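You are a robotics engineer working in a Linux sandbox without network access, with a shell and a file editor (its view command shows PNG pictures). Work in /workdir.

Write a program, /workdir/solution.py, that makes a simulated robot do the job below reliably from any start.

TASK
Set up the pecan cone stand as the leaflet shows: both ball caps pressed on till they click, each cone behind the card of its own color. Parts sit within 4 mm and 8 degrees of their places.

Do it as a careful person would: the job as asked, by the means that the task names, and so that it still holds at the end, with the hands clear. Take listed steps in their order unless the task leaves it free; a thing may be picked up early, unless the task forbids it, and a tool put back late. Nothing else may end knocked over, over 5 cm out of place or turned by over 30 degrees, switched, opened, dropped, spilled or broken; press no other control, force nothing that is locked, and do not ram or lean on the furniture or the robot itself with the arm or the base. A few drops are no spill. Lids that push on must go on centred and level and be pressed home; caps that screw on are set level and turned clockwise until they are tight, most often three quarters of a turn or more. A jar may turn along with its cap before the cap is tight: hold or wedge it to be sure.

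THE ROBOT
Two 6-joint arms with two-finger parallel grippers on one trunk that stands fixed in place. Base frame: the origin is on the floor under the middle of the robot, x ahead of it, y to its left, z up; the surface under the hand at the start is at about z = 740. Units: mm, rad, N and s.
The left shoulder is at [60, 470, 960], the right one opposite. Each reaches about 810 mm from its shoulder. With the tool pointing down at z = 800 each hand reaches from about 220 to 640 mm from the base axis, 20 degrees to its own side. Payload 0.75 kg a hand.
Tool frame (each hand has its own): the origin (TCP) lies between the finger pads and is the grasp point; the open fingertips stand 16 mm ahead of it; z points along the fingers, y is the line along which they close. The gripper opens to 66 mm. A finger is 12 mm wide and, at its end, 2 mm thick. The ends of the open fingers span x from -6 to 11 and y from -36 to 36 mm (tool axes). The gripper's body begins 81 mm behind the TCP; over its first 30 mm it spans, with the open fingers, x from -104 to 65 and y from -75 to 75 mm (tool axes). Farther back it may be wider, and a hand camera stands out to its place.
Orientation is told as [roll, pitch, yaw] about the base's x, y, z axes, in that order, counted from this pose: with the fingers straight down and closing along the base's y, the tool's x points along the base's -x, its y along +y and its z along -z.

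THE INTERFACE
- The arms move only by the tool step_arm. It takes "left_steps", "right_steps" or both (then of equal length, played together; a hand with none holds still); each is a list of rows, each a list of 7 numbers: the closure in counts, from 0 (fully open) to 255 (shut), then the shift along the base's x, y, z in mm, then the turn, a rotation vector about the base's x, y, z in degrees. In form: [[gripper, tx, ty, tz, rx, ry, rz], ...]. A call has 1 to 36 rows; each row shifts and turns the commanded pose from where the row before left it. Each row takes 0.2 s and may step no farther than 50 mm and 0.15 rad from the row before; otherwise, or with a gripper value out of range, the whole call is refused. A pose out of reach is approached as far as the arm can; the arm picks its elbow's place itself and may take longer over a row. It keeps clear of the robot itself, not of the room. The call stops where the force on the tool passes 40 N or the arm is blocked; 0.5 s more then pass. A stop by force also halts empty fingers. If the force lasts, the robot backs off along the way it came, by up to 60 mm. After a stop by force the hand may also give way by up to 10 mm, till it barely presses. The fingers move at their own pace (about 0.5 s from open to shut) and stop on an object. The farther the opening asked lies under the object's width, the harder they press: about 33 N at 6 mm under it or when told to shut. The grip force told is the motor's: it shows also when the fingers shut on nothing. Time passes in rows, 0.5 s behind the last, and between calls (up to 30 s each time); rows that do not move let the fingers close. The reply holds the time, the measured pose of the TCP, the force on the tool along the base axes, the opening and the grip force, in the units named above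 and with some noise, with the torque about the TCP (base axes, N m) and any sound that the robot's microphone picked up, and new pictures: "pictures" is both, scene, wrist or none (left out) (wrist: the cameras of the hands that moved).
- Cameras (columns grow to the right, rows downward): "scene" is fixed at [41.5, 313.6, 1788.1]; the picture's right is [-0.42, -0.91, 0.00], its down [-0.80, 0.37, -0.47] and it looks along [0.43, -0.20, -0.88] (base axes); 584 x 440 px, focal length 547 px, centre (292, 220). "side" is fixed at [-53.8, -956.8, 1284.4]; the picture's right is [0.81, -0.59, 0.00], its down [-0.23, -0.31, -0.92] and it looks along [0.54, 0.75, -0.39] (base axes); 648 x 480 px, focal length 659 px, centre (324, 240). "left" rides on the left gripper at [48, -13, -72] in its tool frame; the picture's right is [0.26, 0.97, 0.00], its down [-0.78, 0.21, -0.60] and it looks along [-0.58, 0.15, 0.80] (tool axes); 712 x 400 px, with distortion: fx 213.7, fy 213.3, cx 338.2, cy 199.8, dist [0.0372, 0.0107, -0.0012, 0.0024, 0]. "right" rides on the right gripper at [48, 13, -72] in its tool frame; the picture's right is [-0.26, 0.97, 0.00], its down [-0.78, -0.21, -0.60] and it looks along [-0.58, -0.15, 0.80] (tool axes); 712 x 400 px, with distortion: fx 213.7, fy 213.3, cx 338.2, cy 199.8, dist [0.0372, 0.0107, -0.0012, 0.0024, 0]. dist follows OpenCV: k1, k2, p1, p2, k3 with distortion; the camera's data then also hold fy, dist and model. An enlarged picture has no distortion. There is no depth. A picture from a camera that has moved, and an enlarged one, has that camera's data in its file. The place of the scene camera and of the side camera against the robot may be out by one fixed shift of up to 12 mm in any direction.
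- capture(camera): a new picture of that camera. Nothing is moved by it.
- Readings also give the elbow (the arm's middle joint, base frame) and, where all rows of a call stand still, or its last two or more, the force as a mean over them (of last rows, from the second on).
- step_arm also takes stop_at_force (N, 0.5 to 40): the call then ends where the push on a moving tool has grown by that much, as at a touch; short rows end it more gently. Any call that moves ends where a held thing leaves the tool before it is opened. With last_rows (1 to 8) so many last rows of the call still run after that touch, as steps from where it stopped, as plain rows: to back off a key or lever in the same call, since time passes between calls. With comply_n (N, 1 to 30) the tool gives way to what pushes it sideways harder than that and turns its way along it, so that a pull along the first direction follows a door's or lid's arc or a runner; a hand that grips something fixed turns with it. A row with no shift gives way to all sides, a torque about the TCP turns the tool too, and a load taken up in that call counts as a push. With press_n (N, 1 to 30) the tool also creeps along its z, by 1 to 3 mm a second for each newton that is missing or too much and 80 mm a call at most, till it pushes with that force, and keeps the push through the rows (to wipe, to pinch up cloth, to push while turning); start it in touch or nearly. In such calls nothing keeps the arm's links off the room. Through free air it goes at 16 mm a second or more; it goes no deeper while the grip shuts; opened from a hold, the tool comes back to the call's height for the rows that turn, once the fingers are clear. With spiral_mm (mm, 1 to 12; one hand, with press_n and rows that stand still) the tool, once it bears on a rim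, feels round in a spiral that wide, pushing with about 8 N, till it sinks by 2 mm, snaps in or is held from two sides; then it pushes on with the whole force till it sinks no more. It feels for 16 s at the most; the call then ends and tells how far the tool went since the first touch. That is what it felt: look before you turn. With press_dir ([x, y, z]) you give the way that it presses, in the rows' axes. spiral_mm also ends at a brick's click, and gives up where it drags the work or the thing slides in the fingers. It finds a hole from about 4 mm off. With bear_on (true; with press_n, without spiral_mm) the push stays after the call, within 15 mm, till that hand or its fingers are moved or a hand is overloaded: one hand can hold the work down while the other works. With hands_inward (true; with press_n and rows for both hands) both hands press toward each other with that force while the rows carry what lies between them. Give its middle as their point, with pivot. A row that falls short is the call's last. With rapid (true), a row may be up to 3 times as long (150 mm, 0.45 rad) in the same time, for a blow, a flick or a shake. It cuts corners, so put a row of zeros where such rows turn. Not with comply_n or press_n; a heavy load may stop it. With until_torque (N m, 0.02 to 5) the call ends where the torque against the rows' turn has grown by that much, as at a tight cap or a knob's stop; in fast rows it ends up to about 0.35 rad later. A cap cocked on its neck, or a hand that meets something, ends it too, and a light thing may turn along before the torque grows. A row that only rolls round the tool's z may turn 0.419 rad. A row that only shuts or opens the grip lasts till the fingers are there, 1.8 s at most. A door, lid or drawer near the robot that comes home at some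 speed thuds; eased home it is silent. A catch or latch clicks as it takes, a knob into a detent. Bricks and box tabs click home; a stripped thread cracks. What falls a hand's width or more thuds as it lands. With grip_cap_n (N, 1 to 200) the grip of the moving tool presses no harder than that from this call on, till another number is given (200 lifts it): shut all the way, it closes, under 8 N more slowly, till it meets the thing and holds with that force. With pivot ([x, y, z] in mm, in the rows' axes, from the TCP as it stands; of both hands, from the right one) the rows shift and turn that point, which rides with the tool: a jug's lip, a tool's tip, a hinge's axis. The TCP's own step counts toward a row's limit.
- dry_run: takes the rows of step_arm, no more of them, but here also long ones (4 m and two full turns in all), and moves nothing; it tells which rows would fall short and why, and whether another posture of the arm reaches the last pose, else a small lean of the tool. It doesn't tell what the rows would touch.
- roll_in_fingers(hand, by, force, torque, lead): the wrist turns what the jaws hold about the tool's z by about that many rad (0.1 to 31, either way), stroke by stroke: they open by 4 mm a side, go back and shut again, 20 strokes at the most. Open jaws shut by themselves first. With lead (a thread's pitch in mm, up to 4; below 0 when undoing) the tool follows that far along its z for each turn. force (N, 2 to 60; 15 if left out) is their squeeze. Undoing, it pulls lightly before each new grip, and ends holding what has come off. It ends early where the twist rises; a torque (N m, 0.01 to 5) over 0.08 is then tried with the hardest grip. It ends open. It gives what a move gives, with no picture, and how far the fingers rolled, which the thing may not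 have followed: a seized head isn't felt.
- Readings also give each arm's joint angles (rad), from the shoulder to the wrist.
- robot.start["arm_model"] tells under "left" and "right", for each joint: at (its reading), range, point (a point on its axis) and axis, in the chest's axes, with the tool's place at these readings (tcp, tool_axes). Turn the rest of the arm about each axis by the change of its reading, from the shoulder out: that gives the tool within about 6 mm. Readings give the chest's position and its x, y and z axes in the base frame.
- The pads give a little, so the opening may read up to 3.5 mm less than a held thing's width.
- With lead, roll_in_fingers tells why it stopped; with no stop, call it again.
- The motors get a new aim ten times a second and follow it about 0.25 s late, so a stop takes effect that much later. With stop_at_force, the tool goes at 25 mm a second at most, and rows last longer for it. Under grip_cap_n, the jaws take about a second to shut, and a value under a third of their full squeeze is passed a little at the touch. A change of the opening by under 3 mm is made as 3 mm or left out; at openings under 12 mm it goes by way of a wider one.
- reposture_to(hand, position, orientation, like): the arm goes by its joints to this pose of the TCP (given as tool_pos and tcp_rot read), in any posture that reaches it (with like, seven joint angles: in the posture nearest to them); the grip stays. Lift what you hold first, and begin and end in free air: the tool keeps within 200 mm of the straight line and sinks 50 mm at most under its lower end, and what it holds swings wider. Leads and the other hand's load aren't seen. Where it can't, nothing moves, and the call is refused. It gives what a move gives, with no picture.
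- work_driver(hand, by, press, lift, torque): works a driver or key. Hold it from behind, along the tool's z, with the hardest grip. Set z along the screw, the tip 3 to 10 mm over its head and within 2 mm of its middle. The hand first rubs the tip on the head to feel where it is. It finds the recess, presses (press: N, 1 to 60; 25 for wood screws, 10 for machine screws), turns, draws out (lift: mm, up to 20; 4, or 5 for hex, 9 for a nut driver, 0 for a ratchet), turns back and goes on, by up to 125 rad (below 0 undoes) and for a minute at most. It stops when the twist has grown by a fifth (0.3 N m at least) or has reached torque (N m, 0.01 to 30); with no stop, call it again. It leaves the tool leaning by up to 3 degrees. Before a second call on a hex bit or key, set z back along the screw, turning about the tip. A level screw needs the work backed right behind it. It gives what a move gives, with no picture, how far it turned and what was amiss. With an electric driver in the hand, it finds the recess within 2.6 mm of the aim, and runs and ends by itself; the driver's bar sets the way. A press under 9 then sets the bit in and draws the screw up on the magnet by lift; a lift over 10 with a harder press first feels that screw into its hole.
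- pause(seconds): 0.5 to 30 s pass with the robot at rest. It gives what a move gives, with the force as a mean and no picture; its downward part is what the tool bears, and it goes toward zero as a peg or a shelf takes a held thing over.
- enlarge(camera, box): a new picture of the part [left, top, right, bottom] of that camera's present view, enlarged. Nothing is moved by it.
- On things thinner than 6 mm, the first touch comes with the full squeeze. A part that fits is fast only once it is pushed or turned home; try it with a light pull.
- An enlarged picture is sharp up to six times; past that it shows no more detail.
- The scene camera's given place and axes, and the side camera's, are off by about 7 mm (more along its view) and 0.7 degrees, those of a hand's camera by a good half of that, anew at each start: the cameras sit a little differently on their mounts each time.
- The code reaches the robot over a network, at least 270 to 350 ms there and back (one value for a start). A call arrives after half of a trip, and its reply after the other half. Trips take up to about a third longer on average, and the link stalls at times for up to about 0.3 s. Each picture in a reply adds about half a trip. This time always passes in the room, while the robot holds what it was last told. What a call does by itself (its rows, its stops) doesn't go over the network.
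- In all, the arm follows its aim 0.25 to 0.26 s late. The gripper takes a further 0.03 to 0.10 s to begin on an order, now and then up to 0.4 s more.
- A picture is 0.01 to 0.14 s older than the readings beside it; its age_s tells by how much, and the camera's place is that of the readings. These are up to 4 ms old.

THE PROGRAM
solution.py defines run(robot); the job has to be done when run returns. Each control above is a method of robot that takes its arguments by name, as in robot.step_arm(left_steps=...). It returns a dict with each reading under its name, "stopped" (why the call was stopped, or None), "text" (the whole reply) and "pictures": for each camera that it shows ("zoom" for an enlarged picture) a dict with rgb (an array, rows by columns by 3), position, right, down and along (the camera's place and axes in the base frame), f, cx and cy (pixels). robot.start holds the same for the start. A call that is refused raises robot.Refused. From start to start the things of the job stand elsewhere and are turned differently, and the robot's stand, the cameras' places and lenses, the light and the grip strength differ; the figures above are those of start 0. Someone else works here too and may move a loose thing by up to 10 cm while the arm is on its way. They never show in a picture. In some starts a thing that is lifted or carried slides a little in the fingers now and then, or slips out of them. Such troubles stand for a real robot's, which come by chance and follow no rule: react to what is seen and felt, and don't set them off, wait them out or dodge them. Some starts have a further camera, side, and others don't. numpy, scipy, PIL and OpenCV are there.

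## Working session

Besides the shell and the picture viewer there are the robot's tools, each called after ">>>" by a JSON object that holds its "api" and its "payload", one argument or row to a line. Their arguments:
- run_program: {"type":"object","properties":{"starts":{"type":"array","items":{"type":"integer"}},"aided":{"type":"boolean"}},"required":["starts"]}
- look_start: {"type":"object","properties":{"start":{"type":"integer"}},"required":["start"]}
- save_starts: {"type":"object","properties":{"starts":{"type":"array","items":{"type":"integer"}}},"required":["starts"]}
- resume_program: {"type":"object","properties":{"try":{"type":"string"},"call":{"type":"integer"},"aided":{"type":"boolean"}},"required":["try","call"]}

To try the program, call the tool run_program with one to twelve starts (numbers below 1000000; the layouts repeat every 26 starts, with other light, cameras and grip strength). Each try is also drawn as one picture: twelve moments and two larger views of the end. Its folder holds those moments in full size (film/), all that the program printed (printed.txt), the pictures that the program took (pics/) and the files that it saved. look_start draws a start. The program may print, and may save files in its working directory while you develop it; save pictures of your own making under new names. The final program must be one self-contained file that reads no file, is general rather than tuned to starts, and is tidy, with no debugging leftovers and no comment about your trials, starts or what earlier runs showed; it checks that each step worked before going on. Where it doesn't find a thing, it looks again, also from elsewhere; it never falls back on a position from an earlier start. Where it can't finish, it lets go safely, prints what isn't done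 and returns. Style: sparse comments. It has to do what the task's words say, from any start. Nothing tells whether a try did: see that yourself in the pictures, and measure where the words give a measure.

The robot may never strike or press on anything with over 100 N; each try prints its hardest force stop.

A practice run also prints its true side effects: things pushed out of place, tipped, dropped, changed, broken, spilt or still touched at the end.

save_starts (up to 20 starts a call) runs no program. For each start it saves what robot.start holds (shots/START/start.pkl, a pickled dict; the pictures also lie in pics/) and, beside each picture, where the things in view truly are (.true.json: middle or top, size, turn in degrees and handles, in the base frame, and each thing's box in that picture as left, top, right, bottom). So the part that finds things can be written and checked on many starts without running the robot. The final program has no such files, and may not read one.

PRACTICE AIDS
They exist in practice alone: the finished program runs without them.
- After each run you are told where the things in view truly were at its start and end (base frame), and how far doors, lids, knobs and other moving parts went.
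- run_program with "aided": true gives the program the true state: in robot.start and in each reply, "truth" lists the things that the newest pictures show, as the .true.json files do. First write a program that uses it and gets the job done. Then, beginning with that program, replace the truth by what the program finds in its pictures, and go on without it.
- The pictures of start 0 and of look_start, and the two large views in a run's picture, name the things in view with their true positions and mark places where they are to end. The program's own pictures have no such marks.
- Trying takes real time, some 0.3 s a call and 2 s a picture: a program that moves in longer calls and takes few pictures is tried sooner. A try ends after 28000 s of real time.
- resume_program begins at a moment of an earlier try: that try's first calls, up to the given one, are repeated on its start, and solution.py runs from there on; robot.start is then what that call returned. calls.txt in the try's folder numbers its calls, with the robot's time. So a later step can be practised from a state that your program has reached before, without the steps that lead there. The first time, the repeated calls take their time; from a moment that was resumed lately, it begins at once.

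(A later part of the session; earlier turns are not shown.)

```bash
cd /workdir; wc -l src/*.py dev/*.py; ls runs | tail -8
```

```text
   110 src/a_geom.py
   156 src/b_shape.py
   141 src/c_parts.py
   456 src/d_vision.py
   281 src/e_arm.py
   228 src/f_sight.py
   237 src/g_motion.py
   277 src/h_plan.py
   201 src/i_skill.py
   384 src/j_job.py
    22 dev/aims.py
    38 dev/basic.py
    72 dev/cal.py
     1 dev/cfg.py
    12 dev/ckload.py
    20 dev/det.py
    36 dev/dimfit.py
    49 dev/dry.py
     8 dev/ed.py
    22 dev/fake.py
    16 dev/fb.py
    56 dev/fing.py
    14 dev/fitbench.py
    90 dev/hooks.py
    17 dev/j.py
    45 dev/kin.py
     8 dev/lib.py
    32 dev/logr.py
     5 dev/mk.py
    27 dev/mkscenes.py
    23 dev/mkscenes2.py
    23 dev/models0.py
    23 dev/off.py
    37 dev/replay.py
    34 dev/t1.py
    23 dev/t2.py
    32 dev/t3.py
    17 dev/t4.py
    37 dev/t5.py
    20 dev/t6.py
    27 dev/viz.py
  3357 total
030_start0
030_start27
030_start30
030_start37
031_start26
031_start55
031_start57
031_start60
```

```bash
cd /workdir; cat src/j_job.py
```

```text
# ---------------------------------------------------------------- the job

# for each kind: how deep it goes onto or into its place, how well it has to be lined up, and its play when there
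FITS = {"board": (10, 0.8, spread((0.4, 0.5, 0.3), (0.2, 0.6, 0.3))),
        "shelf": (22, 1.0, spread((0.8, 0.5, 0.4), (0.3, 0.2, 0.3))),
        "cap": (12, 0.9, spread((0.8, 0.6, 1.0), 0.1)),
        "cone": (73, 1.0, spread((0.8, 0.8, 1.0), (2.0, 2.0, 0.1))),
        "post": (12, 0.9, spread((0.8, 0.6, 0.5), (0.6, 0.6, 0.1))),
        "sign": (14, 1.0, spread((1.2, 0.8, 0.5), (1.0, 0.2, 0.4))),
        "card": (7, 0.8, spread((0.4, 0.4, 0.7), (2.5, 0.5, 0.5)))}
# the cones leave no room for the hand right above a card, so it goes in leaning forward, till the slot has pried it
# somewhat upright in the fingers, and drops the last bit
CARD_LEAN, CARD_PRY, CARD_DROP = rad(13), rad(4.5), 3.0


class Place:
    """Where a part belongs: on a point of one or two parts that are put up before it."""

    def __init__(self, name, kind, paint, *bearers):
        self.name, self.kind, self.paint, self.bearers, self.thing = name, kind, paint, bearers, None
        self.seat = at(*np.mean([apply(place.seat, point) for place, point in bearers], 0)) if bearers else np.eye(4)
        self.ground = bearers[0][0].ground if bearers else self

    def goal(self):
        points = [apply(place.thing.T, point) for place, point in self.bearers]
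        along = points[1] - points[0] if len(points) == 2 else self.bearers[0][0].thing.T[:3, 0]
        return at(*np.mean(points, 0), np.arctan2(along[1], along[0]))

    def entry(self):
        return self.goal() @ pose(rx(CARD_LEAN), CARD_DROP * Z) if self.kind == "card" else self.goal()

    def surroundings(self):
        return surroundings(Thing(self.kind, T=raised(self.goal(), FITS[self.kind][0] / 2)), 30)

    def holds(self, thing, slack=1.0):
        """Whether a thing sits well in this place."""
        point, lean = (np.array([0, 0, 5.0]), 9) if self.kind == "card" else (thing.shape.middle, 5)
        off = norm(apply(thing.T, point) - apply(self.goal(), point))
        high = abs(apply(thing.T, thing.shape.ends)[:, 2] - self.goal()[2, 3]).max()
        return off < 3.2 * slack and high < 2.8 * slack and (deg(tilt_of(thing.T)) < lean * slack or self.kind == "cap")


def leaflet_steps():
    """The base, and the places in the order of the leaflet."""
    base, ends = Place("base", "base", None), (("left", -END), ("right", END))
    rows = [(paint, COLOURS[paint]) for paint in ("blue", "green", "red")]
    boards = [Place(f"{end} end board", "board", None, (base, (u, 14, 6))) for end, u in ends]
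    on_boards = lambda name, kind, point: [Place(f"{end} {name}", kind, None, (board, point))
                                           for (end, _), board in zip(ends, boards)]
    front = Place("front shelf", "shelf", None, *((board, (0, -36, 82)) for board in boards))
    back = Place("back shelf", "shelf", None, *((board, (0, 36, 110)) for board in boards))
    caps, posts = on_boards("ball cap", "cap", (0, -36, 92)), on_boards("sign post", "post", (0, 36, 120))
    cones = lambda row, shelf: [Place(f"{paint} {row} cone", "cone", paint, (shelf, (u, 0, -63))) for paint, u in rows]
    sign = Place("sign", "sign", None, *((post, (0, 0, 71)) for post in posts))
    cards = [Place(f"{paint} card", "card", paint, (base, (u, -72, 6))) for paint, u in rows]
    return base, [*boards[::-1], front, back, *caps, *cones("back", back), *posts, sign, *cones("front", front), *cards]


class Job(Handler):
    def __init__(self, robot):
        super().__init__(robot)
        self.ground, self.places = leaflet_steps()
        self.troubles = 0

    @property
    def base(self):
        return self.ground.thing

    def left_at(self, place):
        return [t for t in self.things if t.on is self.base and t.seat is place.seat]

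    def parts_for(self, place):
        """The parts that may be taken up for a place: the one that sits badly there, or else the loose ones."""
        if any(other.thing for other in self.places for bearer, _ in other.bearers if bearer is place):
            return []
        used = [t for t in self.family(self.base) if not t.fallen] + [other.thing for other in self.places]
        return self.left_at(place) or [t for t in self.all(place.kind, place.paint) if t not in used and self.family(t) == [t]]

    def site_cost(self, poses):
        """How hard it would be to put the stand up with its base at each of the poses."""
        rack = self.all("rack")[0]
        near = min(self.arms.values(), key=lambda arm: norm(shoulder(arm.side) - rack.middle))
        overhang = self.edge - footprint(self.base, poses)[..., 0].min(1)
        costs = np.where((overhang < 55) & (poses[:, 0, 3] < 480), np.maximum(overhang, 0) / 60, np.inf)
        for place in self.places:
            if place.kind in ("board", "card", "shelf", "sign") and np.isfinite(costs).any():
                arm, grips, ok = near if place.kind in ("board", "card") else self.other(near), LIFTS[place.kind], costs < 9
                costs[ok] += Stances(self, arm, None, poses[ok] @ place.seat, grips, grips.rise).best.min(1)
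                costs[~ok] = np.inf
        return costs

    def bring_base(self):
        """Does the next move that gets the base to where both arms can work on it; tells whether it is there."""
        self.empty_hands()
        if not self.all("base") or not self.all("rack"):
            raise Trouble("the base or the rack of parts isn't to be found")
        self.ground.thing = self.all("base")[0]
        movable = [t for t in self.things if t.kind in ("shelf", "cap", "cone")]
        way = self.way_over_table(self.base, self.site_cost, movable)
        if way is None:
            raise Trouble("there is no way to get the base within reach")
        if len(way) == 1:
            return True
        prints = footprint(self.base, way[1:])
        blocking = [t for t in movable if floor_room(prints, [t]).min() < 10]
        if not blocking:
            self.slide(self.base, way)
            return False
        plans = []
        for thing in [self.family(t)[-1] for t in blocking]:
            place = next(p for p in self.places if p.kind == thing.kind and p.paint in (None, thing.paint))
            stops = self.stops(thing, [Thing("base", T=T) for T in way])
            plans.append((*self.by_table(self.stances(thing, [thing.T]), stops, self.stances(thing, [way[-1] @ place.seat])), thing))
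        cost, arm, hold, stop, thing = min(plans, key=lambda plan: plan[0])
        if cost == np.inf:
            raise Trouble(f"the {thing} can't be got out of the way of the base")
        self.take(arm, thing, hold)
        self.lay(arm, stop)
        return False

    def fill(self, place):
        """Does the next move that gets a part to its place; tells whether it is there."""
        if self.base not in self.things:
            raise Trouble("the stand isn't to be found")
        for arm in self.arms.values():
            if arm.held and self.troubles % 2 and not toppled(arm.held):
                return self.put_up(arm, place)
        self.empty_hands()
        if place.kind == "card":
            self.name_cards()
        for thing in self.all(place.kind, place.paint):
            if thing.fallen and place.holds(thing, 1.5):
                self.leave(thing, place)
        for thing in self.left_at(place):
            stances = self.stances(thing, [place.entry()])
            cost, arm, hold, _ = self.direct(stances, stances)
            if cost < np.inf:
                arm.set_fingers(LIFTS[thing.kind].opening)
                self.travel(arm, raised(place.entry() @ hold, LIFTS[thing.kind].rise))
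                if self.settle(arm, place, thing):
                    return True
        rise = FITS[place.kind][0] + 8
        options = [(t, self.stances(t, [t.T], grips=lifts(t)), self.stances(t, [place.entry()], rise)) for t in self.parts_for(place)]
        if not options:
            raise Trouble(f"there is no part for the {place.name}")
        upright = [option for option in options if not toppled(option[0])]
        plans = [(*self.direct(starts, ends), thing) for thing, starts, ends in upright]
        if any(plan[0] < np.inf for plan in plans):
            _, arm, hold, _, thing = min(plans, key=lambda plan: plan[0])
            self.take(arm, thing, hold)
            return self.put_up(arm, place)
        for thing, starts, ends in options:
            cost, arm, hold, meeting, holds = self.by_hand(thing, starts, ends)
            if cost < np.inf:
                self.take(arm, thing, hold)
                self.hand_over(arm, meeting, holds)
                return self.put_up(self.other(arm), place)
        for thing, starts, ends in upright:
            cost, arm, hold, stop = self.by_table(starts, self.stops(thing), ends)
            if cost < np.inf:
                self.take(arm, thing, hold)
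                self.lay(arm, stop)
                return False
        for slot in [p for p in self.places if p.kind == place.kind == "card" and not p.thing and p is not place]:
            cost, arm, hold, meeting, holds = self.by_hand(thing, options[0][1], self.stances(thing, [slot.entry()], rise))
            if cost < np.inf:
                self.take(arm, thing, hold)
                self.hand_over(arm, meeting, holds)
                self.put_up(self.other(arm), slot)
                slot.thing, thing.fallen = None, True
                return False
        if place.kind not in SLIDES or toppled(thing):
            raise Trouble(f"the {thing} can't be got to its place")
        worth = lambda poses: 3 * np.min([some.best.min(1) for some in self.stances(thing, poses)], 0)
        way = self.way_over_table(thing, worth)
        if way is None or len(way) == 1:
            self.swing(thing)
        else:
            self.slide(thing, way)
        return False

    def put_up(self, arm, place):
        thing, grips, ground, (depth, tolerance, _) = arm.held, LIFTS[place.kind], place.ground.thing, FITS[place.kind]
        thing.berths.append(place.goal())
        self.best_stance(arm, [place.entry()], depth + 8)
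        tool = lambda height: raised(place.entry(), height) @ inv(arm.grip)
        self.travel(arm, tool(depth + 15))
        self.watch_held(arm, place.surroundings(), [ground])
        if self.crowding(arm, thing, tool(0), grips, 0) == np.inf:
            raise Trouble(f"the {thing} sits awkwardly in the fingers")
        if place.kind == "cone":
            depth = 25
            arm.move(tool(depth + 20), speed=8)
        ends = lambda: apply(arm.grip, thing.shape.ends)
        under = lambda height: arm.miss(tool(height), ends())[:, 2]
        look = lambda: self.watch_held(arm, place.surroundings(), [ground], 2)
        arm.snapped = entered = False
        for attempt in range(18):
            self.line_up(arm, lambda: tool(depth + 3), ends(), tolerance, look=look if entered or attempt % 3 == 0 else None)
            arm.move(tool(depth - (4.5 if place.kind == "card" else 6)), speed=2.5)
            entered = under(depth).min() > 2.2
            if entered and self.seat(arm, place, look):
                break
            for _ in range(3):
                arm.move(raised(arm.T, 3 + max(under(depth + 3).max(), 3)), speed=4)
                if under(depth + 3).max() < 0:
                    break
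        else:
            raise Trouble(f"the {thing} doesn't go in")
        self.leave(thing, place)
        self.let_go(arm, grips)
        thing.fast = place.kind == "cap" and arm.snapped
        return self.settle(arm, place, thing)

    def leave(self, thing, place):
        depth, _, play = FITS[place.kind]
        thing.sit(place.ground.thing, place.seat, play, (0, 0, depth))
        if place.kind in ("cap", "card"):
            thing.T = place.goal()

    def seat(self, arm, place, look):
        """Takes a part that has entered its place on down; tells whether it may be let go."""
        thing, goal = arm.held, place.goal()
        if place.kind == "cone":
            arm.move(raised(goal, 1) @ inv(arm.grip), speed=5)
            return True
        if place.kind == "card":
            pried = arm.grip @ twist(np.r_[0, 0, 0, -CARD_PRY * X], thing.pivot)
            arm.move(raised(place.entry(), -1) @ pose(rx(-CARD_PRY)) @ inv(pried), speed=3)
            look()
            return place.holds(thing, 2.0)
        arm.move(raised(goal, -2) @ inv(arm.grip), speed=5)
        if place.kind == "cap":
            if arm.snapped or place.holds(thing, 1.15) and self.press_home(arm, (9, 13, 16, 19)):
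                return True
        else:
            for force in (4, 7, 11):
                arm.push(force, force, force, 0, 0)
                if thing.T[2, 3] < goal[2, 3] + 1:
                    break
        look()
        return place.holds(thing, 1.3)

    def settle(self, arm, place, thing):
        """Looks at a part that was left at its place, and presses a cap that hasn't clicked; tells whether it sits well."""
        sure, = self.look([arm.name, *self.fixed], place.surroundings(), {thing: 3})
        if sure < 0.45 and not thing.fast:
            if sure < 0.3:
                self.lose(thing)
            raise Trouble(f"the {thing} isn't to be seen at its place")
        if place.kind == "cap" and not thing.fast:
            self.press_cap(arm, place, thing)
        if thing.fast or place.holds(thing):
            place.thing = thing
        return place.thing is not None

    def press_home(self, arm, forces):
        """Bears down harder and harder till a cap snaps on, or the fingers slide; tells whether it snapped."""
        lowest = arm.T[2, 3] - 4.5
        with suppress(Trouble):
            for force in forces:
                if arm.snapped or arm.T[2, 3] < lowest or arm.load > 26:
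                    break
                arm.push(force, force, force)
        arm.push(0, 0)
        return arm.snapped

    def press_cap(self, arm, place, cap):
        """Presses a cap that sits on its peg with the tips of the fingers."""
        arm.set_fingers(7)
        arm.snapped, R = False, arm.T[:3, :3]
        tool = lambda height: pose(R, apply(place.goal(), (0, 0, 23 + height)) - R @ TIP)
        for _ in range(3):
            self.line_up(arm, lambda: tool(7), [TIP], 1.0)
            arm.move(tool(-1), speed=2.5)
            self.press_home(arm, (9, 13, 16, 19, 22))
            arm.move(raised(arm.T, 25), speed=10)
            cap.fast = arm.snapped
            self.sight([arm.name, *self.fixed], place.surroundings(), {cap: 3, self.base: 3})
            if cap.fast or not place.holds(cap):
                break

    def set_aside(self, arm):
        """Lays the held thing on the table; what doesn't stand by itself goes back into the rack."""
        thing, rack = arm.held, Place("rack", "rack", None)
        if toppled(thing):
            self.put_down(arm)
        elif thing.kind in ("board", "card") and self.all("rack"):
            rack.thing = self.all("rack")[0]
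            self.put_up(arm, Place("rack", thing.kind, thing.paint, (rack, thing.home)))
        else:
            poses, extra = self.free_spots(thing)
            self.lay(arm, self.best_stance(arm, poses, 0, extra))

    def put_down(self, arm):
        """Lowers the held thing onto a free part of the table, however it sits in the fingers."""
        T = self.parks[arm.name]
        P = apply(T, np.vstack([apply(arm.grip, arm.held.shape.wires), TIP]))
        for spot in self.free_spots(arm.held)[0][::50]:
            with suppress(Trouble):
                self.travel(arm, at(*spot[:2, 3] - P[:, :2].mean(0), TABLE + 25 - P[:, 2].min()) @ T)
                arm.move(raised(arm.T, -23), speed=4)
                return self.let_go(arm, lifts(arm.held))

    def empty_hands(self):
        for arm in self.arms.values():
            if arm.held:
                self.set_aside(arm)

    def persist(self, move, *arguments):
        """Repeats a move, recovering from what goes wrong, till it tells that its step is done."""
        self.troubles, self.setbacks, upset = 0, [], False
        for _ in range(20):
            try:
                if upset:
                    self.recover()
                upset = False
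                if move(*arguments):
                    return
            except (Trouble, self.robot.Refused) as trouble:
                print(f"{trouble}; looking again")
                self.troubles, upset = self.troubles + 1, True
                self.setbacks += [arm.T for arm in self.arms.values()]
                if self.troubles > 8:
                    raise
        raise Trouble("many moves led nowhere")

    def inspect(self):
        """Looks the stand over from its front, and frees the places whose parts are amiss; tells whether none is."""
        arm = min(self.arms.values(), key=lambda arm: apply(inv(self.base.T), shoulder(arm.side))[1])
        self.park(self.other(arm))
        toward = deg(yaw_of(self.base.T)) + 90
        for back, height, lean in ((380, 250, 60), (330, 270, 55), (260, 250, 45), (160, 260, 20)):
            with suppress(Trouble):
                self.travel(arm, pointing(apply(self.base.T, (0, -back, height)), toward, lean, toward))
                break
        P = round_about(self.base.T[:3, 3], 130, 245)
        views = [self.snap(camera, P) for camera in (arm.name, *self.fixed)]
        self.park(arm)
        views += [self.snap(camera, P) for camera in self.fixed]
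        self.fit(views, {self.base: 2})
        amiss = []
        for place in self.places:
            thing = place.thing
            others = [t for t in self.things if t is not thing]
            sure = support([Trace(view, [thing], others) for view in views])
            if not place.holds(thing, 1.2) if sure > 0.4 else share_shown(views, [thing], others) > 0.3:
                amiss.append(place)
        for place in amiss:
            print(f"the {place.name} seems out of place")
            place.thing = None
        return not amiss

    def assemble(self):
        self.persist(self.survey)
        self.persist(self.bring_base)
        for _ in range(3):
            for place in self.places:
                if not place.thing:
                    self.persist(self.fill, place)
            if self.inspect():
                return

    def stand_down(self):
        """Lets go of everything and gets the hands clear."""
        for move in (self.back_off, self.set_aside, self.put_down, self.park):
            for arm in self.arms.values():
                if arm.held or move in (self.back_off, self.park):
                    with suppress(Trouble, self.robot.Refused):
                        move(arm)


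def run(robot):
    job = Job(robot)
    try:
        job.assemble()
    except (Trouble, robot.Refused) as trouble:
        print(f"giving up: {trouble}")
        job.stand_down()
    undone = [place.name for place in job.places if not place.thing]
    undone += [f"the click of the {p.name}" for p in job.places if p.kind == "cap" and p.thing and not p.thing.fast]
    print("not done: " + ", ".join(undone) if undone else "the stand is set up")
```

```bash
cd /workdir; cat src/i_skill.py
```

```text
# ---------------------------------------------------------------- handling

# how far the hand may run ahead of a thing that it slides
LEAD = np.array([7, 7, 0, 0, 0, rad(5)])


def surroundings(thing, margin):
    P = apply(thing.T, np.vstack(thing.shape.corners))
    return np.array(slices(np.c_[P.min(0) - margin, P.max(0) + margin]))


class Handler(Planner):
    """Takes things up, passes them on, slides them and lays them down."""

    def sight(self, cameras, P, focus):
        for thing, sure in zip(focus, self.look(cameras, P, focus)):
            if sure < 0.45:
                raise Trouble(f"the {thing} isn't to be seen where it should be")

    def line_up(self, arm, target, points, tolerance, onward=10, look=None):
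        """Brings points that ride with the tool over their places; look, on the way, puts the target right."""
        for attempt in range(6):
            arm.descend(target(), onward, (0.7, 0.45, 0.33)[min(attempt, 2)])
            miss = arm.miss(target(), points)
            if look and attempt == 0:
                look()
            elif norm(miss[:, :2], axis=1).max() < tolerance * (1 + 0.2 * attempt) and abs(miss[:, 2]).max() < 1.5:
                return

    def grasp(self, arm, thing, hold, grips, opening=None):
        arm.set_fingers(opening or grips.opening)
        above = lambda: raised(thing.T @ hold, grips.rise)
        self.travel(arm, above())
        close = self.snap(arm.name, np.vstack([round_about(apply(thing.T @ hold, TIP), 65), surroundings(thing, 25)]))
        sure, = self.fit([close], {thing: 5})
        for moved in self.review([close] + [self.snap(camera, round_about(thing.middle, 210)) for camera in self.fixed], thing):
            raise Trouble(f"the {moved} isn't where it was")
        if sure < 0.45:
            raise Trouble(f"the {thing} isn't to be seen where it should be")
        goal = aim = raised(thing.T @ hold, -grips.sink)
        for tolerance in (2.2, 3, 4):
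            self.line_up(arm, above, [TIP], 1.0, grips.rise)
            arm.move(aim, speed=8)
            miss = arm.miss(goal, TIP)
            if norm(miss) < tolerance:
                return self.shut_on(arm, thing, hold, grips)
            if norm(miss) > 7:
                break
            aim = at(*np.clip(0.7 * miss, -2.5, 2.5)) @ goal
            arm.move(above(), speed=10)
        raise Trouble(f"the fingers don't get down round the {thing}")

    def shut_on(self, arm, thing, hold, grips):
        slip = untwist(inv(arm.T) @ thing.T @ hold, TIP) * [1, 0, 1, 0, 1, 0]
        arm.set_fingers(0, grips.force)
        if not -4.5 < arm.width - grips.width < 3:
            raise Trouble(f"the fingers missed the {thing}")
        arm.least_width = 0.7 * arm.width - 0.2
        arm.hold(thing, twist(slip, TIP) @ inv(hold))

    def take(self, arm, thing, hold):
        grips = lifts(thing)
        self.grasp(arm, thing, hold, grips)
        thing.berths = [thing.T]
        arm.move(raised(arm.T, 13), speed=4)
        arm.move(raised(arm.T, grips.rise - 10), speed=10)

    def let_go(self, arm, grips):
        arm.held = None
        arm.set_fingers(grips.opening)
        arm.move(raised(arm.T, grips.rise), speed=10)

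    def best_stance(self, arm, poses, rise, extra=0.0):
        """Of these poses for the held thing and of the turns that leave it looking the same, takes the handiest."""
        grips = copy(lifts(arm.held))
        grips.poses, grips.costs = inv(arm.grip)[None], np.zeros(1)
        stances = Stances(self, arm, arm.held, poses, grips, max(rise, grips.rise), extra)
        while stances.best.min() < np.inf:
            p = stances.best.argmin()
            if stances.confirm(p, 0):
                arm.hold(arm.held, inv(stances.hold(p, 0)))
                return poses[p]
        raise Trouble(f"the {arm.held} sits awkwardly in the fingers")

    def watch_held(self, arm, P, others=(), play=3):
        self.sight([arm.name, *self.fixed], P, {arm.held: play, **{t: play for t in others}})

    def lay(self, arm, T):
        thing = arm.held
        self.best_stance(arm, [T], 0)
        tool = lambda height: raised(T, height) @ inv(arm.grip)
        self.travel(arm, tool(25))
        P = surroundings(Thing(thing.kind, T=T), 35)
        self.watch_held(arm, P)
        self.line_up(arm, lambda: tool(12), [TIP], 2.0)
        arm.move(tool(-2), speed=4)
        thing.T, thing.on = T, None
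        for under in self.all(thing.kind):
            if norm(T[:3, 3] - raised(under.T, 10)[:3, 3]) < 15 and T[2, 3] > under.T[2, 3] + 5:
                thing.sit(under, inv(under.T) @ raised(at(*T[:2, 3], TABLE, yaw_of(T)), 10), sliding(1.5, 0.8))
        self.let_go(arm, lifts(thing))
        self.sight([arm.name], P, {thing: 5})

    def back_off(self, arm):
        """Gets a hand clear of what it was working on; it keeps what it has lifted."""
        thing = arm.held
        if arm.has_dropped:
            self.lose(thing)
            arm.held = None
        elif thing and thing.kind in SLIDES and thing.T[2, 3] < TABLE + 4:
            thing.T, thing.on, arm.held = at(*thing.T[:2, 3], TABLE, yaw_of(thing.T)), None, None
        if arm.closure == 255 and not arm.held:
            arm.set_fingers(arm.width + 8)
        if arm.T[2, 3] < 1000:
            arm.sweep([arm.q, self.above(arm, arm.q, arm.T[2, 3] + 45)], speed=8)

    def recover(self):
        """Gets both hands out of the way, and looks where everything is."""
        arms = sorted(self.arms.values(), key=lambda arm: arm.held is not None)
        for arm in arms:
            self.back_off(arm)
        for arm in arms + arms[:1]:
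            with suppress(Trouble):
                self.park(arm)
        views = [view for camera in self.fixed for view in self.overview(camera)]
        self.review(views)
        self.gather(views)
        self.look_about(views)

    def hand_over(self, giver, T, holds):
        """Takes the held thing to T, where the other hand takes it over."""
        thing, taker, grips = giver.held, self.other(giver), lifts(giver.held)
        given, taken = holds
        turn = min(grips.turns, key=lambda turn: norm(turn @ inv(giver.grip) - given))
        giver.hold(thing, giver.grip @ inv(turn))
        self.travel(giver, T @ inv(giver.grip))
        taker.set_fingers(LIFTS[thing.kind].opening)
        before = lambda: backed(thing.T @ taken, 45)
        self.travel(taker, before(), giving_way=False)
        P = round_about(thing.middle, 130)
        self.sight([taker.name, giver.name], P, {thing: 3})
        self.line_up(taker, before, [TIP], 1.5)
        taker.move(thing.T @ taken, speed=8)
        self.shut_on(taker, thing, taken, LIFTS[thing.kind])
        giver.held, thing.rest = None, 0
        giver.set_fingers(grips.opening)
        giver.move(backed(giver.T, 60), speed=12)
        self.park(giver)

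    def slide(self, thing, way):
        """Slides a thing along as much of the way as one hold allows."""
        grips = SLIDES[thing.kind]
        options = [Stances(self, arm, thing, way, grips, grips.rise) for arm in self.arms.values()]
        while True:
            costs = np.array([stances.best for stances in options])
            lasting = np.isfinite(costs.cumsum(1))
            gains = np.where(lasting, 1 - 0.25 * np.minimum(costs, 3), 0).sum(1)
            k, g = np.unravel_index(gains.argmax(), gains.shape)
            count = lasting[k, :, g].sum()
            if count < 2:
                raise Trouble(f"there is no hold to slide the {thing} by")
            if all(options[k].confirm(p, g) for p in range(count)):
                break
        arm = options[k].arm
        self.grasp(arm, thing, grips.poses[g], grips)
        lead = np.zeros(6)
        for first in range(1, count, 3):
            part = way[first:min(first + 3, count)]
            arm.move(*(twist(lead, T[:3, 3]) @ T @ inv(arm.grip) for T in part), speed=8)
            self.set_level(arm, thing)
            lead = np.clip(0.5 * lead + 0.7 * untwist(part[-1] @ inv(thing.T), thing.T[:3, 3]), -LEAD, LEAD)
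        arm.move(arm.T)
        arm.held, thing.on = None, None
        self.let_go(arm, grips)
        self.sight([arm.name, "scene"], surroundings(thing, 20), {thing: 5})

    def set_level(self, arm, thing):
        """Looks where a thing has got to that is held but lies on the table."""
        thing.T, thing.on, arm.held = at(*thing.T[:2, 3], TABLE, yaw_of(thing.T)), None, None
        self.sight([arm.name, "scene"], surroundings(thing, 20), {thing: 10})
        arm.hold(thing, inv(arm.T) @ thing.T)

    def swing(self, thing):
        """Turns a thing that lies too far across the arms' way to be held, by shutting the fingers on it askew."""
        grips = SLIDES[thing.kind]
        for skew in rad([15, -15, 25, -25, 35, -35]):
            swung = np.array([twist(np.r_[0, 0, 0, skew * Z], apply(thing.T @ hold, TIP)) @ thing.T for hold in grips.poses])
            room = floor_room(footprint(thing, swung), self.obstacles(thing)[:-1])
            for arm in self.arms.values():
                costs = strain(arm, swung @ grips.poses) + grips.costs
                for g in np.argsort(costs):
                    tool = swung[g] @ grips.poses[g]
                    if costs[g] < 2 and room[g] > 10 and self.crowding(arm, thing, tool, grips, grips.rise) < np.inf:
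                        self.grasp(arm, thing, inv(thing.T) @ tool, grips, OPEN)
                        arm.hold(thing, inv(grips.poses[g]))
                        self.set_level(arm, thing)
                        thing.on = None
                        return self.let_go(arm, grips)
        raise Trouble(f"the {thing} is out of reach")
```

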